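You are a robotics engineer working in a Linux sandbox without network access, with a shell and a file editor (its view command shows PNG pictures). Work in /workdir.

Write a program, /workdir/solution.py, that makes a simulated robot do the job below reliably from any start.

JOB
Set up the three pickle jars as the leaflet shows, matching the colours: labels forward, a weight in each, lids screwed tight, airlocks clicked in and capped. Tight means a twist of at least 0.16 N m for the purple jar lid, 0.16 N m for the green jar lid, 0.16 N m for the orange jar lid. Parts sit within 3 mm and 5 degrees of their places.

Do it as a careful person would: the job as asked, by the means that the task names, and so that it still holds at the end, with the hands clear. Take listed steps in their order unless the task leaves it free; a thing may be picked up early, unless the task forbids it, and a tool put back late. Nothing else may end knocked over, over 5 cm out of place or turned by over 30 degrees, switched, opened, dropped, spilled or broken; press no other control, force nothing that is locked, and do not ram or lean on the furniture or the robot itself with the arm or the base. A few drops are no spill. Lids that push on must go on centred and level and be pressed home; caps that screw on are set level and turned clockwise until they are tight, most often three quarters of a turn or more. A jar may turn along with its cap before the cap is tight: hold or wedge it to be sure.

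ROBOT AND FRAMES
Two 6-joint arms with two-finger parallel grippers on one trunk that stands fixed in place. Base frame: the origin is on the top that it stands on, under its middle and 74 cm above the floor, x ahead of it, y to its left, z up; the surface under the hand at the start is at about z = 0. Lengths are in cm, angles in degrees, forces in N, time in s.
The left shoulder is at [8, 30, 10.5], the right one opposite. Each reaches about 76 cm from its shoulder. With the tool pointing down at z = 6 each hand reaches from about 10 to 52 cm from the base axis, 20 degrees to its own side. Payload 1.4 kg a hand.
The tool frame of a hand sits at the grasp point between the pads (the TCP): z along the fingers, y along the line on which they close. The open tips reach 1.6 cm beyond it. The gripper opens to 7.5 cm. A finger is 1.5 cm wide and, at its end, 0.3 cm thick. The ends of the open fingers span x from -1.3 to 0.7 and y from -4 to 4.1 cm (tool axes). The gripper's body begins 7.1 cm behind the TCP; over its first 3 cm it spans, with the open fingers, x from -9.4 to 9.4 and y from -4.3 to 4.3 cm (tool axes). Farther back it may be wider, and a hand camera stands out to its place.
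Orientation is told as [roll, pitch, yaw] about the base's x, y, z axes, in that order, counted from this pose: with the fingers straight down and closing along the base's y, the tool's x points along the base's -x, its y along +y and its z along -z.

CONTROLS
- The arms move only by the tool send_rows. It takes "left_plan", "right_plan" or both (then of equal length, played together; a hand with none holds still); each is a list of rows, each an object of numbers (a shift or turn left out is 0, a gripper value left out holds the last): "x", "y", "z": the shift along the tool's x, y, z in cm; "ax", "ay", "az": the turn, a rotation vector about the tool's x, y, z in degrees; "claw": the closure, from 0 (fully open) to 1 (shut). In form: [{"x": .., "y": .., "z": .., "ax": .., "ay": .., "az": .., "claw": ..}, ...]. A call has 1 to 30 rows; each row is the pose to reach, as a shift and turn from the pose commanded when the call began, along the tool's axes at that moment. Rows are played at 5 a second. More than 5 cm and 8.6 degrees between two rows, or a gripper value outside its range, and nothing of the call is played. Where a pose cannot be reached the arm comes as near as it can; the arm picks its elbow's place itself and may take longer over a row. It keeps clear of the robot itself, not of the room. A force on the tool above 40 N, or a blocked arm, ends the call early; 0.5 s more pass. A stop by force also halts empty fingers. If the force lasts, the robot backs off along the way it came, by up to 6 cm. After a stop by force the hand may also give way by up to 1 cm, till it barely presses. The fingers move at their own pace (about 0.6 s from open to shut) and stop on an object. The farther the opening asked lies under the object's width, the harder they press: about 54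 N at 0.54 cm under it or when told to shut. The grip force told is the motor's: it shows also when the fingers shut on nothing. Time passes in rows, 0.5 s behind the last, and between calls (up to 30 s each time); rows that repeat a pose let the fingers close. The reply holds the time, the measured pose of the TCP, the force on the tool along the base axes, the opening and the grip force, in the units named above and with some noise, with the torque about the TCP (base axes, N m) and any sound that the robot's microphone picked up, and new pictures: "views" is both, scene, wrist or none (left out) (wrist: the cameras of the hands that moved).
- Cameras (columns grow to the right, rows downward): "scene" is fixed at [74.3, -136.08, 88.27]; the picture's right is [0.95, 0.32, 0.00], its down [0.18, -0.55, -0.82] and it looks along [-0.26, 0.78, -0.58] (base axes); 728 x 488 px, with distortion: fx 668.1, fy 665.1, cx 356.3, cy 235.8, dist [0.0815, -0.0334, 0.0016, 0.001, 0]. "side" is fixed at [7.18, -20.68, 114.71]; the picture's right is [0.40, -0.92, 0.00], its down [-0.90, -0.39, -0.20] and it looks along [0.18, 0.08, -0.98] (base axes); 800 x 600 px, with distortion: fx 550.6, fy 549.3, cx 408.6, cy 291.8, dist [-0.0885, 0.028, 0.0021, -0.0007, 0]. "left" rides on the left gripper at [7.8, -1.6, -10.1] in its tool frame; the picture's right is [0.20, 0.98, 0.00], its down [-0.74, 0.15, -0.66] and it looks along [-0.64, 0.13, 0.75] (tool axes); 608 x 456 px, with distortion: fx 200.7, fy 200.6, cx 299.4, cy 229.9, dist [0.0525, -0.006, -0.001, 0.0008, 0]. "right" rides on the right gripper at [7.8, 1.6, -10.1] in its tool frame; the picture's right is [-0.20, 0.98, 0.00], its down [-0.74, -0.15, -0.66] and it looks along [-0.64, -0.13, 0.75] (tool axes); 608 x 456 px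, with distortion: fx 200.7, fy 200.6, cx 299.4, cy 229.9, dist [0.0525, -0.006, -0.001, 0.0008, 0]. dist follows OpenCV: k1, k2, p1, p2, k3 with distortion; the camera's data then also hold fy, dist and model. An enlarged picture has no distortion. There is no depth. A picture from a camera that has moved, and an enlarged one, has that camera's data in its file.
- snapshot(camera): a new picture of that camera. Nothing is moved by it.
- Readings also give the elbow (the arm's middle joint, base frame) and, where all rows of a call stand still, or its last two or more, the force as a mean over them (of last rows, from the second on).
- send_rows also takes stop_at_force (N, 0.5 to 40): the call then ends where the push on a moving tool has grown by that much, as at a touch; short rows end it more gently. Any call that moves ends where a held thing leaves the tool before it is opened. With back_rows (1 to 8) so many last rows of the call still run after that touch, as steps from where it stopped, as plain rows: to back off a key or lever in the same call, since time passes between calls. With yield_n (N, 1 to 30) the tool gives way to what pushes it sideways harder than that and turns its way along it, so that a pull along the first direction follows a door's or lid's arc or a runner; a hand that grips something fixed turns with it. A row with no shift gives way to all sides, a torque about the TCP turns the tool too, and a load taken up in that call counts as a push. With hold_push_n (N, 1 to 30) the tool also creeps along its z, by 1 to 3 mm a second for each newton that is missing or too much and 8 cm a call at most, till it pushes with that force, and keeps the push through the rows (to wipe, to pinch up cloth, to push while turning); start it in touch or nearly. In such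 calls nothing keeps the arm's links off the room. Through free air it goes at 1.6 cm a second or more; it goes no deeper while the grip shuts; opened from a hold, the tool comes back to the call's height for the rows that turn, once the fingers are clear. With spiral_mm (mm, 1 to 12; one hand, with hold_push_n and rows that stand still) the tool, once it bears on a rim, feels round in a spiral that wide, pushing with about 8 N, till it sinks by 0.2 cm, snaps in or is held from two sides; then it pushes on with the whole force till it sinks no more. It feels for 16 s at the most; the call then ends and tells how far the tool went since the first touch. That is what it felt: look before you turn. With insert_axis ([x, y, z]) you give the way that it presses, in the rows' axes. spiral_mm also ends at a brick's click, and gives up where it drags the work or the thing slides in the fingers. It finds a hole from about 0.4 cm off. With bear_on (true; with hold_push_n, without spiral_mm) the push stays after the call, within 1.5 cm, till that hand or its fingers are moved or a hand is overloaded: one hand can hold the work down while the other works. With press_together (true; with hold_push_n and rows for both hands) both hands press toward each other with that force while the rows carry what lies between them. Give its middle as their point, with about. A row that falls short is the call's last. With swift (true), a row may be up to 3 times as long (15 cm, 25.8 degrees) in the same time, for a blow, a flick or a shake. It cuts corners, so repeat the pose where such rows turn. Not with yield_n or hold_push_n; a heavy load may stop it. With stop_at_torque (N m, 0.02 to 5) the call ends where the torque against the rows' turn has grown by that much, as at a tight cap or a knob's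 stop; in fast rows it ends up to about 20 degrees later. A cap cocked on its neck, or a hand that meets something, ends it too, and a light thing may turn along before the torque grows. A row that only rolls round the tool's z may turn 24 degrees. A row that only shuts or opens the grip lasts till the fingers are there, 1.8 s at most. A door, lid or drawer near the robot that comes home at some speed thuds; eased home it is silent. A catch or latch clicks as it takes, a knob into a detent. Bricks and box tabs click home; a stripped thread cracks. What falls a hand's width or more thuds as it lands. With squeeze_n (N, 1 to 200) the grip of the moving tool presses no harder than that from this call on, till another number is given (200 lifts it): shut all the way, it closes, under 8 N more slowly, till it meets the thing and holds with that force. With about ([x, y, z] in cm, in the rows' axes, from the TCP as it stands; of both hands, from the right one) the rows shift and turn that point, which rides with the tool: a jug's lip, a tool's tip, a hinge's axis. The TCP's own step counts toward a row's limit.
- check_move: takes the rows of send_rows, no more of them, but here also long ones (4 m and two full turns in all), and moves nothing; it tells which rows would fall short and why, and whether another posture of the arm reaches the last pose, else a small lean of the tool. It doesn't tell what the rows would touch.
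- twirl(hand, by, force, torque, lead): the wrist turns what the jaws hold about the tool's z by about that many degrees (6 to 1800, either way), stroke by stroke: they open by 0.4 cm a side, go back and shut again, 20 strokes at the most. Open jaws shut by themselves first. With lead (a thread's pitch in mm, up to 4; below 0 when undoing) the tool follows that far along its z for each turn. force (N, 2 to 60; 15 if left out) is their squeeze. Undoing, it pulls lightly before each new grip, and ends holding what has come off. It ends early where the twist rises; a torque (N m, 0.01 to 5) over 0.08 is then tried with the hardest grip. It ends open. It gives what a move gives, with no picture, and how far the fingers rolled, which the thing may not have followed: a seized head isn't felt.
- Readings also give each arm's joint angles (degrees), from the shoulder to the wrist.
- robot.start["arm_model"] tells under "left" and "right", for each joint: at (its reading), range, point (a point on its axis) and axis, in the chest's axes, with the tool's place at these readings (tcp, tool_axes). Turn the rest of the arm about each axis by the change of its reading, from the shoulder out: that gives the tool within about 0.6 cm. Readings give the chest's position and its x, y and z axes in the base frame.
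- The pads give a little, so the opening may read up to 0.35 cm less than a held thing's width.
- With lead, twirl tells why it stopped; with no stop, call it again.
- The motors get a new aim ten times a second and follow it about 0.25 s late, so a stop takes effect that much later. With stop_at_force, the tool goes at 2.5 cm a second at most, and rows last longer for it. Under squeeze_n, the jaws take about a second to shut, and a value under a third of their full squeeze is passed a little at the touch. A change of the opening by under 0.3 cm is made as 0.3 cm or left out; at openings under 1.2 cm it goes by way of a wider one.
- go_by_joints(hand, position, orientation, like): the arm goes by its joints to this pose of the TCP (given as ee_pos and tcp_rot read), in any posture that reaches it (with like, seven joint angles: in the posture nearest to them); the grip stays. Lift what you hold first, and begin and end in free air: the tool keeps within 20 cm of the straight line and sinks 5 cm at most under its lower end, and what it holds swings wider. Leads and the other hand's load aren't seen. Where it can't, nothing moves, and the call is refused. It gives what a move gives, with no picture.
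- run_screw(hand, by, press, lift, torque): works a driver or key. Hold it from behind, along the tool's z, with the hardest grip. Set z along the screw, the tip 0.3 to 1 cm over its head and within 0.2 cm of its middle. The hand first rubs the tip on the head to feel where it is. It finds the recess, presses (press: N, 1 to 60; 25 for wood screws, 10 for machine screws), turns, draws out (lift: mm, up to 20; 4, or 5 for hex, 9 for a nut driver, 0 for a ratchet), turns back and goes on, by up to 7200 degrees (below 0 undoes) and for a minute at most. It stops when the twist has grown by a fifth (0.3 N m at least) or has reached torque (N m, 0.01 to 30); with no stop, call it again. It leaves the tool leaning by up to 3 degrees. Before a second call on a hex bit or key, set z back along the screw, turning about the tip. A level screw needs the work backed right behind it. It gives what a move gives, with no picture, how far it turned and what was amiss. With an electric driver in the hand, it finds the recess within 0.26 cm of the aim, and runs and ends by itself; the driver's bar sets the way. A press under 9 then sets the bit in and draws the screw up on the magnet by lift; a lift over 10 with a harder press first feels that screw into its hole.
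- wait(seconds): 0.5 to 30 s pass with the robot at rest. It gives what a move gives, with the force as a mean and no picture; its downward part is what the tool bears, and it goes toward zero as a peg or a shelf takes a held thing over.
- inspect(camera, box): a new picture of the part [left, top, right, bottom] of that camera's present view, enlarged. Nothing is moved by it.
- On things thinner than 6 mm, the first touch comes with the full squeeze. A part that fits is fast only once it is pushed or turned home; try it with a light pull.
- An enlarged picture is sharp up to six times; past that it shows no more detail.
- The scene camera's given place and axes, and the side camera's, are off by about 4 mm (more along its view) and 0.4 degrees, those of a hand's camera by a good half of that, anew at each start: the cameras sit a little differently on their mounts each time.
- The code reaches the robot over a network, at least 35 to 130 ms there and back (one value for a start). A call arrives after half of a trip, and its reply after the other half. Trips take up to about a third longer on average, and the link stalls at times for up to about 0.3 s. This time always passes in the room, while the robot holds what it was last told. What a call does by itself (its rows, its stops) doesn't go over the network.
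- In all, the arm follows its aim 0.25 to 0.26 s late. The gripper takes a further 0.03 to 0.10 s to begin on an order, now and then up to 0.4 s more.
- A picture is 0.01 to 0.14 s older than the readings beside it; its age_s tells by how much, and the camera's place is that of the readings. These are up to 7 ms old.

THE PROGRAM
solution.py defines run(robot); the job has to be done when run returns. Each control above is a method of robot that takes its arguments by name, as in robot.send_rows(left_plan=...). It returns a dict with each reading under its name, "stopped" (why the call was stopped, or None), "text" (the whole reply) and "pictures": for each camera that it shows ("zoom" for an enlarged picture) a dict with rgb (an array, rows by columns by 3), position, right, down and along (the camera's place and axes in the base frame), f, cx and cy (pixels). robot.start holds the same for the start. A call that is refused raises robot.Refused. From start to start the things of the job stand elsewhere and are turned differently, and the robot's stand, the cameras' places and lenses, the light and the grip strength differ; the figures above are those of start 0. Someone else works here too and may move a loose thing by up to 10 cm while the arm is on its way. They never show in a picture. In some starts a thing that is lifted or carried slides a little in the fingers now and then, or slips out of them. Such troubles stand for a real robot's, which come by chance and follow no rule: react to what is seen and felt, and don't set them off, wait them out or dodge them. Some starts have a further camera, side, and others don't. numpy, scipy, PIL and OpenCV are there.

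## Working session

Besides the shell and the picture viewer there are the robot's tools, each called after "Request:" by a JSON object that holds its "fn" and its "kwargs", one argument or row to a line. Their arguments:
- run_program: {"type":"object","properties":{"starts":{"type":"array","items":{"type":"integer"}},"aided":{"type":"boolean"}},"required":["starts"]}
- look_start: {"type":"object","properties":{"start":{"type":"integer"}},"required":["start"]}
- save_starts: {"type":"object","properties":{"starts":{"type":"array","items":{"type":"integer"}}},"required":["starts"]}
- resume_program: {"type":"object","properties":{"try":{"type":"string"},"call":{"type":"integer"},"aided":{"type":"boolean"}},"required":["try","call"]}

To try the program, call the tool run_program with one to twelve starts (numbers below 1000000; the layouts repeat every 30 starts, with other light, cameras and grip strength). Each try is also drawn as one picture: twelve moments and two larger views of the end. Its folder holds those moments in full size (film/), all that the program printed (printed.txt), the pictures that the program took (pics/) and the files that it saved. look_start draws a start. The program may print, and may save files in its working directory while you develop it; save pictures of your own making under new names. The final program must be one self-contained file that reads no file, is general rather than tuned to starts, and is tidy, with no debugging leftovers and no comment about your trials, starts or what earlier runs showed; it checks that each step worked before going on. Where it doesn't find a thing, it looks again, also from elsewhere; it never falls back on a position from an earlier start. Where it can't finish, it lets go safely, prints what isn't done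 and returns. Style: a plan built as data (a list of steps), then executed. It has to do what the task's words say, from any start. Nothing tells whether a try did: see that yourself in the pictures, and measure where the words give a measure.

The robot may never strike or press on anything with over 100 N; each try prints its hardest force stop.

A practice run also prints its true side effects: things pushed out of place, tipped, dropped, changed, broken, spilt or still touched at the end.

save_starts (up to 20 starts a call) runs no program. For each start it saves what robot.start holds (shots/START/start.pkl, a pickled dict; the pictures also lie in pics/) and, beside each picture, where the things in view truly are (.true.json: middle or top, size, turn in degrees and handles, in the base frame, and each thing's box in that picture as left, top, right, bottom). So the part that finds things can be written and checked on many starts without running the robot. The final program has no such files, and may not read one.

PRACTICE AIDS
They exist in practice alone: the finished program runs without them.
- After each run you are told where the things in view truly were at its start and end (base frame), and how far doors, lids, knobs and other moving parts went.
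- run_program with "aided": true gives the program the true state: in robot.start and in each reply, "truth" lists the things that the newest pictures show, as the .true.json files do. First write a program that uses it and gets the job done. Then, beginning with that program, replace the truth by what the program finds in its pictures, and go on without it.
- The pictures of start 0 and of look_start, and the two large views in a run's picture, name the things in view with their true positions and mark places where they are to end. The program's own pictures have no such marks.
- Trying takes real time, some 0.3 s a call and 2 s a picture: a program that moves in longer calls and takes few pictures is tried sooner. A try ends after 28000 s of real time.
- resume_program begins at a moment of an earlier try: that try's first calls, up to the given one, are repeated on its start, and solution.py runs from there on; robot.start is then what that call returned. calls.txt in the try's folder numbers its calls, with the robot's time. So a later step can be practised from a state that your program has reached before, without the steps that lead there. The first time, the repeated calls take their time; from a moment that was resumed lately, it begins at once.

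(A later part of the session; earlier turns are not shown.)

```bash
cd /workdir && ls -la . src dev && wc -l src/*.py
```

```text
.:
total 40
drwxr-xr-x  8 agent agent 4096 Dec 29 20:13 .
drwxr-xr-x 22 root  root  4096 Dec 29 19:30 ..
drwxr-xr-x  3 agent agent 4096 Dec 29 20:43 dev
drwxr-xr-x  2 agent agent 4096 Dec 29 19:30 pics
drwxr-xr-x 17 agent agent 4096 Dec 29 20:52 runs
drwxr-xr-x 42 agent agent 4096 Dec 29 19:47 shots
-rw-r--r--  1 agent agent 2132 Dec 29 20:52 solution.py
drwxr-xr-x  2 agent agent 4096 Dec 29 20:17 src
drwxr-xr-x  3 agent agent 4096 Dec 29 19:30 start0

dev:
total 116
drwxr-xr-x 3 agent agent  4096 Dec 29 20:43 .
drwxr-xr-x 8 agent agent  4096 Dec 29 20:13 ..
drwxr-xr-x 2 agent agent  4096 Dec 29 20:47 __pycache__
-rwxr-xr-x 1 agent agent    67 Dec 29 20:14 build.sh
-rw-r--r-- 1 agent agent  2300 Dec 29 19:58 common.py
-rw-r--r-- 1 agent agent   659 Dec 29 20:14 dbg.py
-rw-r--r-- 1 agent agent   836 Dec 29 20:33 dims.py
-rw-r--r-- 1 agent agent  2183 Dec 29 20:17 exp.py
-rw-r--r-- 1 agent agent  3666 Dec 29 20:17 harness.py
-rw-r--r-- 1 agent agent 48471 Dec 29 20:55 jars.py
-rw-r--r-- 1 agent agent  4257 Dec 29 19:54 kin.py
-rwxr-xr-x 1 agent agent   215 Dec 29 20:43 lg.sh
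-rw-r--r-- 1 agent agent  1664 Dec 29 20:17 mock.py
-rw-r--r-- 1 agent agent   582 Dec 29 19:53 mont.py
-rw-r--r-- 1 agent agent   883 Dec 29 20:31 refit.py
-rw-r--r-- 1 agent agent  7738 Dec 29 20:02 vis.py

src:
total 76
drwxr-xr-x 2 agent agent  4096 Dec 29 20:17 .
drwxr-xr-x 8 agent agent  4096 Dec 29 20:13 ..
-rw-r--r-- 1 agent agent  5315 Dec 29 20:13 a_geometry.py
-rw-r--r-- 1 agent agent  5093 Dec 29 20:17 b_robot.py
-rw-r--r-- 1 agent agent  4049 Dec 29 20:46 c_things.py
-rw-r--r-- 1 agent agent 13299 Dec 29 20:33 d_vision.py
-rw-r--r-- 1 agent agent  4722 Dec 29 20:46 f_arm.py
-rw-r--r-- 1 agent agent 12436 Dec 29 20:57 g_planning.py
-rw-r--r-- 1 agent agent  7019 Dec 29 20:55 h_bench.py
  164 src/a_geometry.py
  101 src/b_robot.py
   88 src/c_things.py
  267 src/d_vision.py
  106 src/f_arm.py
  258 src/g_planning.py
  126 src/h_bench.py
 1110 total
```

```bash
cd /workdir && cat src/a_geometry.py src/b_robot.py src/c_things.py
```

```text
"""Set up three pickle jars in their rack: jars, weights, lids, airlocks, caps.

Lengths are in cm and angles in degrees. A pose is a 4 x 4 matrix in the base
frame; most functions also take stacks of poses.
"""
import itertools
import math
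from dataclasses import dataclass, field

import cv2
import numpy as np
from scipy.spatial.transform import Rotation

X, Y, Z = np.eye(3)


class Trouble(Exception):
    """A step did not go as it should; the text says how."""


# ---------------------------------------------------------------- geometry

def norm(vector):
    return np.linalg.norm(vector, axis=-1)


def unit(vector):
    return vector / np.maximum(norm(vector), 1e-9)[..., None]


def ramp(value, zero, one):
    return np.clip((value - zero) / (one - zero), 0, 1)


def grid(*axes):
    """All combinations of the axes' values, one to a row."""
    return np.stack(np.meshgrid(*axes, indexing='ij'), -1).reshape(-1, len(axes)).astype(float)


def frame(position=(0, 0, 0), turn=(0, 0, 0)):
    """The pose with this position and rotation vector."""
    position, turn = np.broadcast_arrays(np.asarray(position, float), np.asarray(turn, float))
    pose = np.zeros(turn.shape[:-1] + (4, 4))
    matrix = Rotation.from_rotvec(np.radians(turn).reshape(-1, 3)).as_matrix()
    pose[..., :3, :3] = matrix.reshape(turn.shape + (3,))
    pose[..., :3, 3] = position
    pose[..., 3, 3] = 1
    return pose


def spin(axis, angle):
    return frame(turn=np.multiply.outer(angle, axis))


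def place(pose):
    return pose[..., :3, 3]


def turn_of(pose):
    turn = Rotation.from_matrix(pose[..., :3, :3].reshape(-1, 3, 3)).as_rotvec(degrees=True)
    return turn.reshape(pose.shape[:-2] + (3,))


def between(start, end):
    """Shift and turn from one pose to another, in the first one's axes."""
    step = np.linalg.inv(start) @ end
    return np.concatenate([place(step), turn_of(step)], -1)


def apply(pose, points):
    return points @ np.swapaxes(pose[..., :3, :3], -1, -2) + place(pose)[..., None, :]


def to_local(pose, points):
    return (points - place(pose)) @ pose[:3, :3]


def moved(pose, shift):
    return frame(shift) @ pose


def turned(pose, turn, about):
    """The pose turned by a rotation vector of the base frame about a point."""
    return frame(about, turn) @ frame(-np.asarray(about)) @ pose


def swung(pose, angles):
    """The pose turned about the vertical through its origin."""
    return turned(pose, np.multiply.outer(angles, Z), place(pose))


def lean(pose):
    """The angle between the pose's z and the vertical."""
    return np.degrees(np.arccos(np.clip(pose[..., 2, 2], -1, 1)))


def righting(pose):
    """The smallest turn that makes the pose's z vertical."""
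    return unit(np.cross(pose[..., :3, 2], Z)) * lean(pose)[..., None]


def bearing(vector):
    return np.degrees(np.arctan2(vector[..., 1], vector[..., 0]))


def wrapped(angle):
    return (angle + 180) % 360 - 180


def line(start, end, step=1.5, turn_step=5):
    """Poses along the straight way from start (left out) to end."""
    way = between(start, end)
    count = max(1, math.ceil(max(norm(way[:3]) / step, norm(way[3:]) / turn_step)))
    part = np.arange(1, count + 1)[:, None] / count
    return start @ frame(part * way[:3], part * way[3:])


@dataclass
class Solid:
    """An obstacle: a box whose edges along z are rounded, at most to a cylinder."""
    pose: np.ndarray
    half: np.ndarray
    rounding: float = 0.0

    def at(self, pose):
        return Solid(pose @ self.pose, self.half, self.rounding)

    def distance(self, points):
        out = np.abs(to_local(self.pose, points)) - self.half
        side = norm(np.maximum(out[..., :2] + self.rounding, 0)) - self.rounding
        return np.hypot(np.maximum(side, 0), np.maximum(out[..., 2], 0))

    def points(self):
        """Points all over its walls."""
        around = np.linspace(0, 2 * np.pi, 16, endpoint=False) + np.pi / 16
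        ways = np.c_[np.cos(around), np.sin(around)]
        rim = np.sign(ways) * (self.half[:2] - self.rounding) + self.rounding * ways
        levels = np.linspace(-self.half[2], self.half[2], 2 + int(self.half[2]))
        return apply(self.pose, np.vstack([np.c_[rim, np.full(16, z)] for z in levels]))


def block(half_x, half_y, low, high, rounding=0.0):
    return Solid(frame([0, 0, (low + high) / 2]), np.array([half_x, half_y, (high - low) / 2]), rounding)


def drum(radius, low, high):
    return block(radius, radius, low, high, radius)


def clearance(balls, solids, enough=4.0):
    """The least gap between each set of balls (x, y, z, radius) and the solids."""
    flat = balls.reshape(-1, 4)
    gap = np.full(len(flat), float(enough))
    low, high = (flat[:, :3] - flat[:, 3:]).T.copy(), (flat[:, :3] + flat[:, 3:]).T.copy()
    for solid in solids:
        middle, size = place(solid.pose), np.abs(solid.pose[:3, :3]) @ solid.half + enough
        near = np.flatnonzero((low[0] < middle[0] + size[0]) & (high[0] > middle[0] - size[0])
                              & (low[1] < middle[1] + size[1]) & (high[1] > middle[1] - size[1])
                              & (low[2] < middle[2] + size[2]))
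        if len(near):
            gap[near] = np.minimum(gap[near], solid.distance(flat[near, :3]) - flat[near, 3])
    return gap.reshape(balls.shape[:-1]).min(-1)


# ---------------------------------------------------------------- the robot's build

SHOULDER, UPPER_ARM, FOREARM, WRIST, HAND, TCP_OFFSET, ELBOW_BEND = 2.0, 26.4, 25.22, 7.4, 16.62, 4.4, 13.78
BASES = {'left': np.array([6, 30, 10.5]), 'right': np.array([6, -30, 10.5])}
JOINT_LOW = np.array([-148, -50, ELBOW_BEND + 4, -88, -88, -118])
JOINT_HIGH = np.array([148, 118, 175, 88, 88, 118])
FULLY_OPEN = 7.5
FINGERS_DOWN = spin(Y, 180)

# Balls (x, y, z, radius) that cover upper arm, forearm and wrist, each in its link's frame.
LINK_BALLS = [np.array([(0, 0, z, 4.5) for z in (16, 21)] + [(0, 0, UPPER_ARM, 5.5)]),
              np.array([(0, 0, z, 3.8) for z in (6, 11, 16, 21, FOREARM)]),
              np.array([(-4, 0, 3, 3.6), (-6, 0, WRIST, 3.7), (-2, 0, WRIST, 3.6)])]
# The same for the gripper's motor, rails, camera stalk and camera, in the tool frame.
BODY_BALLS = np.array([(-4.4, 0, z, 3.2) for z in (-11, -14, -17)] + [(-8.4, 0, -10.3, 2.0)]
                      + [(x, y, -8.2, 1.1) for x in (-8.9, -6, -3.2, -0.4) for y in (-3.5, -1.2, 1.2, 3.5)]
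                      + [(x, 0, -12, 1.0) for x in (0, 2, 4, 6)])
CAMERA_BALLS = {'left': (8.6, -1.7, -11, 1.7), 'right': (8.6, 1.7, -11, 1.7)}
# Cuts through a finger: z, the x of its sloped edge, its thickness. Its straight edge is at x = 0.7.
FINGER_CUTS = np.array([(1.6, -0.75, 0.3), (0.6, -1.7, 0.4), (-0.4, -2.6, 0.55), (-1.4, -3.5, 0.65),
                        (-2.6, -4.6, 1.1), (-3.8, -5.7, 1.6), (-4.8, -7.8, 2.0), (-5.9, -9.8, 2.4),
                        (-7.2, -9.8, 2.4)])


def facing(azimuth, tilt, roll=0):
    """The tool's orientation with level pads and the fingers tilted from straight down toward an azimuth."""
    return spin(Z, azimuth) @ spin(-Y, tilt) @ FINGERS_DOWN @ spin(Z, roll)


def links(hand, joints):
    """The poses of upper arm, forearm, wrist and tool."""
    q = np.moveaxis(joints, -1, 0)[..., None]
    upper = frame(BASES[hand], q[0] * Z) @ frame(SHOULDER * X, q[1] * Y)
    fore = upper @ frame(UPPER_ARM * Z, (q[2] - ELBOW_BEND) * Y)
    wrist = fore @ frame(FOREARM * Z, (q[3] + ELBOW_BEND) * Y)
    tool = wrist @ frame(WRIST * Z, q[4] * X) @ spin(Z, q[5][..., 0]) @ frame([TCP_OFFSET, 0, HAND])
    return upper, fore, wrist, tool


def forward(hand, joints):
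    return links(hand, joints)[-1]


def backward(hand, tool):
    """The joint angles for a tool pose; a pose that is too far gives a straight elbow."""
    centre = place(tool) - tool[..., :3, :3] @ [TCP_OFFSET, 0, HAND] - BASES[hand]
    heading = bearing(centre)
    axes = spin(-Z, heading) @ tool
    side = np.arcsin(np.clip(-axes[..., 1, 2], -1, 1))
    pitch = np.arctan2(axes[..., 0, 2], axes[..., 2, 2]) % (2 * np.pi)
    roll = np.arctan2(axes[..., 1, 0], axes[..., 1, 1])
    out = norm(centre[..., :2]) - SHOULDER - WRIST * np.sin(pitch)
    up = centre[..., 2] - WRIST * np.cos(pitch)
    bend = np.arccos(np.clip((out ** 2 + up ** 2 - UPPER_ARM ** 2 - FOREARM ** 2) / (2 * UPPER_ARM * FOREARM), -1, 1))
    shoulder = np.arctan2(out, up) - np.arctan2(FOREARM * np.sin(bend), UPPER_ARM + FOREARM * np.cos(bend))
    joints = np.degrees(np.stack([np.radians(heading), shoulder, bend, pitch - shoulder - bend, side, roll], -1))
    return joints + [0, 0, ELBOW_BEND, -ELBOW_BEND, 0, 0]


def finger_points(opening):
    """Points on the two fingers, in the tool frame."""
    one = np.array([(x, opening / 2 + y, z) for z, edge, thick in FINGER_CUTS
                    for x, y in ((0.7, 0), (0.7, thick), (edge, 0), (edge, thick), (edge / 2, thick))])
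    return one, one * [1, -1, 1]


def hand_balls(hand, opening):
    fingers = np.vstack(finger_points(opening))
    return np.vstack([np.c_[fingers, np.zeros(len(fingers))], BODY_BALLS, CAMERA_BALLS[hand]])


def carried(pose, balls):
    points = apply(pose, balls[:, :3])
    return np.concatenate([points, np.broadcast_to(balls[:, 3:], points.shape[:-1] + (1,))], -1)


def arm_balls(hand, joints):
    return np.concatenate([carried(*pair) for pair in zip(links(hand, joints), LINK_BALLS)], -2)


# The camera pole, and the arms' pedestals with their plates.
ROBOT_SOLIDS = [drum(4.8, 0, 6), drum(3.2, 0, 90)] + [
    solid.at(frame(base * [1, 1, 0])) for base in BASES.values() for solid in (drum(5.2, 0, 14), block(3.8, 10.2, 0, 1.2))]


def joint_errors(joints, errors):
    """How far the joints truly stand from their readings: an offset each, and a sag under the arm's weight."""
    q = np.radians(np.moveaxis(joints, -1, 0))
    pitch = q[1] + q[2] + q[3]
    hand = np.sin(pitch) * (0.6 + 0.4 * np.cos(q[4]))
    elbow = np.sin(q[1] + q[2] - math.radians(ELBOW_BEND)) + 0.3 * hand
    none = np.zeros_like(pitch)
    loads = np.stack([none, np.sin(q[1]) + 0.6 * elbow - 1, elbow - 1, hand, np.cos(pitch) * np.sin(q[4]),
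                      np.sin(pitch) * np.sin(q[5])], -1)
    return errors[..., :6] + errors[..., 6:12] * loads


# The spread of these errors, and of the shift and turn of the hand's camera on its mount.
ERROR_SPREAD = [0.8, 0.8, 1.2, 2.5, 2.5, 2.5] + [0.01, 0.6, 1.0, 1.5, 1.0, 0.5] + [0.25] * 3 + [0.25] * 3


# ---------------------------------------------------------------- the things

COLOURS = ('purple', 'green', 'orange')
POCKET_X = {'purple': -10.0, 'green': 0.0, 'orange': 10.0}
POCKET_FLOOR, RACK_TOP = 0.8, 2.5


def rings(*cuts):
    """Points on circles (radius, z) about the z axis."""
    around = np.linspace(0, 2 * np.pi, 48, endpoint=False)
    return np.vstack([np.c_[r * np.cos(around), r * np.sin(around), np.full(48, z)] for r, z in cuts])


def slab(xs, ys, zs):
    """Points along the long edges of a box."""
    return grid(np.linspace(*xs, 16), ys, zs)


def rounded_square(half, rounding, zs):
    return np.vstack([rings(*((rounding, z) for z in zs)) + corner
                      for corner in grid((-1, 1), (-1, 1), (0,)) * (half - rounding)])


@dataclass
class Shape:
    """A kind of thing. Its origin is the middle of its foot (an airlock's tip), with z up when it is fitted."""
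    solids: list  # what it fills
    pieces: list  # convex pieces whose outlines show in a picture: (points, how the inside looks)
    middle: float = 0.0  # z of its middle
    grip_z: float = 0.0  # z at which the fingers take it
    grip_width: float = 0.0
    seat: float = 0.0  # z of its origin over the table when it is fitted


BOARD = frame([0, -9.5, 0], [-29, 0, 0])
SHAPES = {
    'jar': Shape([block(2.8, 2.8, 0, 7.2, 0.5), drum(2.55, 7.2, 9.4)],
                 [(rounded_square(2.6, 0.7, (0.3, 6.35)), 'pickles'), (rounded_square(2.8, 0.75, (0, 6.8)), 'glass'),
                  (rings((2.5, 7.6), (2.5, 9.4)), 'glass')], 4.0, 4.8, 5.6, POCKET_FLOOR),
    'weight': Shape([drum(1.9, 0, 0.9), drum(0.8, 0.9, 2.45)],
                    [(rings((1.75, 0), (1.9, 0.15), (1.9, 0.75), (1.75, 0.9)), 'pale'),
                     (rings((0.8, 2.2), (0.62, 2.45)), 'pale')], 1.0, 2.0, 1.6, 7.2),
    'lid': Shape([drum(2.95, 0, 1.8), drum(1.0, 1.8, 2.4)],
                 [(rings((2.94, 0), (2.95, 1.83)), 'paint'), (rings((2.95, 1.83)), 'top'),
                  (rings((0.99, 1.83), (0.97, 2.4)), 'dark')], 1.2, 1.35, 5.8, 8.8),
    'airlock': Shape([drum(0.45, 0, 0.9), drum(0.9, 0.9, 1.7), drum(1.5, 1.7, 6.7)],
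                     [(rings((0.28, 0), (0.42, 0.35), (0.42, 0.72)), 'paint'), (rings((0.78, 0.9), (0.78, 1.5)), 'paint'),
                      (rings((0.78, 1.5), (1.48, 2.3), (1.48, 3.1)), 'paint'), (rings((1.48, 4.55), (1.48, 4.7)), 'thin paint')],
                     3.35, 4.2, 2.96, 10.2),
    'cap': Shape([drum(1.9, 0, 1.6)],
                 [(rings((1.88, 0), (1.88, 1.5), (1.8, 1.6)), 'pale'), (rings((1.82, 1.58)), 'bright')],
                 0.8, 1.35, 3.76, 15.5),
    'rack': Shape([block(15, 4.5, 0, RACK_TOP), block(17.5, 1.3, 0, 0.5)],
                  [(slab((-15, 15), (side * 2.9, side * 4.5), (0, RACK_TOP)), 'wood') for side in (-1, 1)]
                  + [(slab((-14.8, 14.8), (-3, 3), (0, RACK_TOP)), 'wood')]
                  + [(slab((x - 3.08, x + 3.08), (-3.08, 3.08), (RACK_TOP,)), 'hollow') for x in POCKET_X.values()], 1.2),
    'stand': Shape([block(9.5, 2.2, 0, 1.8)], [(slab((-9.5, 9.5), (-2.2, 2.2), (0, 1.8)), 'wood')], 0.9),
    'leaflet': Shape([Solid(BOARD @ frame([0, 5, 15]), np.array([21, 5, 15.5]))],
                     [(apply(BOARD, slab((-21, 21), (0,), (0, 30.4))), 'bright')], 13.0),
}


@dataclass(eq=False)
class Thing:
    kind: str
    colour: str
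    pose: np.ndarray
    pocket: str = None  # the colour of the jar that it has been fitted to
    labels: np.ndarray = field(default_factory=lambda: np.zeros(4))  # how much each face of a jar looks labelled

    def __str__(self):
        return f'{self.colour or ""} {self.kind}'.strip()

    @property
    def shape(self):
        return SHAPES[self.kind]

    @property
    def middle(self):
        return place(self.pose) + self.shape.middle * self.pose[:3, 2]

    def solids(self, pose=None):
        return [solid.at(self.pose if pose is None else pose) for solid in self.shape.solids]

    def points(self, pose=None):
        return np.vstack([solid.points() for solid in self.solids(pose)])
```

```bash
cd /workdir && cat src/d_vision.py
```

```text
# ---------------------------------------------------------------- measuring in pictures

def tint(rgb, colour):
    """How surely (0 to 1) the pixels have this colour."""
    r, g, b = np.moveaxis(rgb, -1, 0)
    top = rgb.max(-1) + 12
    if colour == 'purple':
        return ramp((np.minimum(r, 1.5 * b) - g) / top, 0.08, 0.25) * ramp((b - g) / top, 0.02, 0.1)
    if colour == 'green':
        return ramp((g - b) / top, 0.12, 0.28) * ramp((g - r) / top, -0.06, 0.03)
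    if colour == 'orange':
        return ramp((r - g) / top, 0.18, 0.34) * ramp((g - b) / top, 0.05, 0.18)
    return ramp((r - b) / top, 0.14, 0.32) * ramp((r - g) / top, 0.02, 0.08) * ramp((g - b) / top, 0.04, 0.14)


def edge_likeness(look, colour, inner, outer):
    """How well (0 to 1) the colours inside and outside an edge suit a piece with this look."""
    light = (inner.sum(-1) + 20) / (outer.sum(-1) + 20)
    grey = ramp(np.ptp(inner, axis=-1) / (inner.max(-1) + 12), 0.35, 0.2)
    if look in ('paint', 'pickles', 'wood'):
        colour = 'wood' if look == 'wood' else colour
        return ramp(tint(inner, colour) - tint(outer, colour), 0.15, 0.6)
    if look == 'thin paint':
        return 0.5 * ramp(tint(inner, colour) - tint(outer, colour), 0.1, 0.5)
    if look == 'dark':
        return tint(outer, colour) * ramp(light, 0.87, 0.6)
    if look == 'hollow':
        return 0.5 * tint(outer, 'wood') * ramp(light, 0.92, 0.7)
    if look == 'glass':
        return 0.6 - 0.5 * tint(inner, colour) * ramp(tint(outer, colour), 0.6, 0.2)
    if look == 'top':
        return tint(inner, colour) * ramp(light, 1.05, 1.2)
    if look == 'bright':
        return grey * ramp(light, 1.02, 1.15)
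    return ramp(np.ptp(inner, axis=-1) / (inner.max(-1) + 12), 0.5, 0.35)


def camera_pose(picture):
    u, _, v = np.linalg.svd(np.column_stack([picture['right'], picture['down'], picture['along']]))
    pose = frame(picture['position'])
    pose[:3, :3] = u @ v
    return pose


class View:
    """A picture with its camera's pose and lens, and the convex point sets that hide parts of it."""

    def __init__(self, picture, pose, balance, screens=()):
        self.image = cv2.GaussianBlur(picture['rgb'].astype(np.float32), (0, 0), 0.7) * np.float32(balance)
        self.size = np.array(self.image.shape[1::-1])
        self.focal = np.array([picture['f'], picture.get('fy', picture['f'])])
        self.centre = np.array([picture['cx'], picture['cy']])
        self.lens = picture.get('dist', (0, 0, 0, 0))[:4]
        self.pose = pose
        self.screens = list(screens)

    def depth(self, points):
        return (points - place(self.pose)) @ self.pose[:3, 2]

    def flat(self, points):
        local = to_local(self.pose, points)
        return local[..., :2] / np.maximum(local[..., 2:], 0.05)

    def pixel(self, points):
        x, y = np.moveaxis(self.flat(points), -1, 0)
        k1, k2, p1, p2 = self.lens
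        r2 = np.minimum(x * x + y * y, 4)
        scale = 1 + k1 * r2 + k2 * r2 * r2
        bent = [x * scale + 2 * p1 * x * y + p2 * (r2 + 2 * x * x), y * scale + p1 * (r2 + 2 * y * y) + 2 * p2 * x * y]
        return np.stack(bent, -1) * self.focal + self.centre

    def shows(self, pixels, margin=3):
        return ((pixels >= margin) & (pixels <= self.size - 1 - margin)).all(-1)

    def sample(self, pixels, image=None):
        image = self.image if image is None else image
        where = pixels.astype(np.float32).reshape(len(pixels), -1, 2)
        values = cv2.remap(image, where, None, cv2.INTER_LINEAR, borderMode=cv2.BORDER_REPLICATE)
        return values.reshape(pixels.shape[:-1] + image.shape[2:])

    def hull(self, points):
        """The points that make the outline of a convex set, in order."""
        points = points[self.depth(points) > 0.8]
        if len(points) < 3:
            return points[:0]
        return points[cv2.convexHull(self.flat(points).astype(np.float32), returnPoints=False)[:, 0]]

    def covers(self, hull, points, margin):
        """Which points appear inside an outline, or within a margin (as an angle in radians) of it."""
        if len(hull) < 3:
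            return np.zeros(len(points), bool)
        corners = self.flat(hull)
        outward = unit(np.roll(corners, -1, 0) - corners)[:, ::-1] * [1, -1]
        return (self.flat(points) @ outward.T - (corners * outward).sum(1) < margin).all(1)

    def hides(self, points, margin=0.012):
        hidden = np.zeros(len(points), bool)
        distance = norm(points - place(self.pose))
        for screen in self.screens:
            hidden |= self.covers(self.hull(screen), points, margin) & (distance > norm(screen - place(self.pose)).min())
        return hidden


def outline(view, shape, pose):
    """The visible outline of a shape: its points, their tangents, and the pieces they belong to."""
    hulls = [view.hull(apply(pose, points)) for points, _ in shape.pieces]
    spacing = max(0.06, 2.5 * norm(place(pose) - place(view.pose)) / view.focal[0])
    parts = [np.zeros((0, 7))]
    for index, hull in enumerate(hulls):
        if len(hull) < 3:
            continue
        sides = np.roll(hull, -1, 0) - hull
        ends = np.cumsum(norm(sides))
        along = np.arange(spacing / 2, ends[-1], spacing)
        side = np.searchsorted(ends, along)
        tangents = unit(sides[side])
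        points = hull[side] + sides[side] - tangents * (ends[side] - along)[:, None]
        keep = view.shows(view.pixel(points))
        for other, (_, look) in enumerate(shape.pieces):
            if other != index and look == shape.pieces[index][1] and look != 'hollow':
                keep &= ~view.covers(hulls[other], points, -0.001)
        parts.append(np.c_[points, tangents, np.full(len(points), index)][keep])
    edges = np.vstack(parts)
    edges = edges[~view.hides(edges[:, :3])]
    return edges[:, :3], edges[:, 3:6], edges[:, 6]


def edges_across(view, thing, pixels, outward, pieces, reach):
    """The offsets and scores of the edges that lie on short lines across an outline."""
    steps = np.arange(-reach - 4, reach + 5)
    lines = pixels[:, None] + steps[:, None] * outward[:, None]
    along = outward[:, None, ::-1] * [1.5, -1.5]
    colours = sum(view.sample(lines + k * along) for k in (-1, 0, 1)) / 3
    slope = norm(colours[:, 2:] - colours[:, :-2]) * 160 / (colours[:, 1:-1].max(-1) + 40)
    before, peak, after = slope[:, 2:-4], slope[:, 3:-3], slope[:, 4:-2]
    inner, outer = (colours[:, 1:-7] + colours[:, 2:-6]) / 2, (colours[:, 6:-2] + colours[:, 7:-1]) / 2
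    sharpness = peak - np.minimum(slope[:, :-6], slope[:, 6:])
    scores = ramp(np.minimum(sharpness, 3 * sharpness - peak), 3, 14) * (peak > before) * (peak >= after)
    scores *= view.shows(lines[:, 4:-4])
    for index, (_, look) in enumerate(thing.shape.pieces):
        own = pieces == index
        scores[own] *= edge_likeness(look, thing.colour, inner[own], outer[own])
    offsets = steps[4:-4] + 0.5 * (before - after) / np.minimum(before - 2 * peak + after, -1e-6)
    return np.where(scores > 0, offsets, 0), scores.astype(float)


def consensus(offsets, scores, slopes, amounts, blur, draws=600):
    """Of many changes that put a few outline points on edges, the one that puts the most of them there."""
    count, reach = slopes.shape[1], offsets.shape[1] // 2
    if not scores.any():
        return -amounts
    drawn = np.random.default_rng(0).choice(scores.size, (draws, count + 1), p=scores.ravel() / scores.sum())
    chosen = slopes[drawn // scores.shape[1]] / blur
    stiffness = np.swapaxes(chosen, 1, 2) @ chosen + np.eye(count)
    pull = np.einsum('dpc,dp->dc', chosen, offsets.ravel()[drawn] / blur) - amounts
    changes = np.vstack([np.zeros(count), np.linalg.solve(stiffness, pull[..., None])[..., 0]])
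    steps = np.arange(-reach, reach + 1)
    support = np.minimum(scores @ np.exp(-0.5 * ((steps[:, None] - steps) / blur) ** 2), 1)
    expected = np.rint(changes @ slopes.T).astype(int)
    found = support[np.arange(len(slopes)), np.clip(expected, -reach, reach) + reach] * (np.abs(expected) <= reach)
    return changes[(found.mean(1) - 0.003 * np.square(amounts + changes).sum(1)).argmax()]


@dataclass
class Fit:
    pose: np.ndarray
    quality: float  # the share of the visible outline that lies on a suitable edge
    seen: int  # how many points of the outline were in sight
    amounts: np.ndarray
    covariance: np.ndarray


def fit(view, thing, start, freedom, reaches=(20, 10, 5, 3)):
    """Move a thing from a start pose until its outline lies on the picture's edges.

    The columns of freedom are the shifts and turns (in the start's axes) that are one standard deviation.
    """
    count = freedom.shape[1]

    def pose_at(amounts):
        step = amounts @ freedom.T
        return start @ frame(step[..., :3], step[..., 3:])

    amounts, weights, stiffness = np.zeros(count), np.zeros(1), np.eye(count)
    for reach in reaches:
        pose = pose_at(amounts)
        points, tangents, pieces = outline(view, thing.shape, pose)
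        if len(points) < 12:
            return Fit(start, 0.0, 0, np.zeros(count), np.eye(count))
        pixels = view.pixel(points)
        outward = unit(view.pixel(points + 0.01 * tangents) - pixels)[:, ::-1] * [1, -1]
        offsets, scores = edges_across(view, thing, pixels, outward, pieces, reach)
        nudged = apply(pose_at(amounts + 1e-3 * np.eye(count)), to_local(pose, points))
        slopes = ((view.pixel(nudged) - pixels) * outward).sum(-1).T / 1e-3
        change = consensus(offsets, scores, slopes, amounts, max(reach / 9, 1.0))
        for blur in np.repeat(np.geomspace(max(reach / 6, 1.5), max(reach / 12, 0.8), 3), 2):
            misses = offsets - (slopes @ change)[:, None]
            pulls = scores * np.exp(-0.5 * (misses / blur) ** 2)
            total = pulls.sum(1)
            weights = total / (total + 0.05)
            weighted = slopes.T * weights / (4 * blur * blur)
            stiffness = weighted @ slopes + np.eye(count)
            change += np.linalg.solve(stiffness, weighted @ ((pulls * misses).sum(1) / (total + 1e-9)) - amounts - change)
        amounts = amounts + change
    return Fit(pose_at(amounts), weights.mean(), len(weights), amounts, np.linalg.inv(stiffness))


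def freedom(pose, about, axes, shifts, turns):
    """Freedom for a fit: spreads of shifts along the given axes, and of turns round them at a point."""
    axes, lever = pose[:3, :3].T @ axes, to_local(pose, about)
    turning = axes * turns
    return np.block([[axes * shifts, np.radians(np.cross(lever, turning.T).T)], [np.zeros((3, 3)), turning]])


class Calibration:
    """A Kalman filter over both arms' errors and the rack's place, fed with pictures of the rack."""

    def __init__(self, mounts):
        self.mounts = mounts
        self.state = np.zeros(2 * len(ERROR_SPREAD) + 3)
        self.covariance = np.diag(np.square(2 * ERROR_SPREAD + [1.5, 1.5, 3.0]))

    def errors(self, hand, state=None):
        first = len(ERROR_SPREAD) * (hand == 'right')
        return (self.state if state is None else state)[..., first:first + len(ERROR_SPREAD)]

    def tool(self, hand, reading, state=None):
        """Where the tool truly is when it reads so."""
        joints = backward(hand, reading)
        return forward(hand, joints + joint_errors(joints, self.errors(hand, state)))

    def joints(self, hand, tool):
        """The joint readings at which the tool truly is there."""
        joints = backward(hand, tool)
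        return joints - joint_errors(joints, self.errors(hand))

    def camera(self, hand, reading, state=None):
        errors = self.errors(hand, state)
        return self.tool(hand, reading, state) @ frame(errors[..., 12:15], errors[..., 15:]) @ self.mounts[hand]

    def rack(self, state=None):
        x, y, yaw = np.moveaxis((self.state if state is None else state)[..., -3:], -1, 0)
        return frame(np.stack([x, y, 0 * x], -1), yaw[..., None] * Z)

    def learn(self, hand, reading, view, rack):
        """Take in a picture. Returns the rack's pose as this arm has to aim at it from here, or None."""
        states = self.state + 1e-3 * np.vstack([np.zeros(len(self.state)), np.eye(len(self.state))])
        seen = np.linalg.inv(self.camera(hand, reading, states)) @ self.rack(states)
        slopes = between(seen[0], seen[1:]).T / 1e-3
        start = view.pose @ seen[0]
        play = freedom(start, place(view.pose), np.eye(3), [0.06] * 3, [0.2] * 3)
        spread = np.linalg.cholesky(slopes @ self.covariance @ slopes.T + play @ play.T)
        pixels = 2.5 * view.focal[0] * math.sqrt(np.square(spread[:3]).sum()) / norm(place(seen[0]))
        found = fit(view, rack, start, spread, search_reaches(pixels))
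        if found.quality < 0.45 or found.seen < 40:
            return None
        gain = self.covariance @ slopes.T @ np.linalg.inv(spread).T
        self.state = self.state + gain @ found.amounts
        self.covariance = self.covariance + gain @ (found.covariance - np.eye(6)) @ gain.T
        return self.camera(hand, reading) @ np.linalg.inv(view.pose) @ found.pose


def search_reaches(pixels):
    """Ever shorter search lines for a fit whose start may be so many pixels off."""
    return [reach for reach in (48, 32, 20, 20, 10) if reach < 1.6 * pixels] + [6, 4, 3]
```

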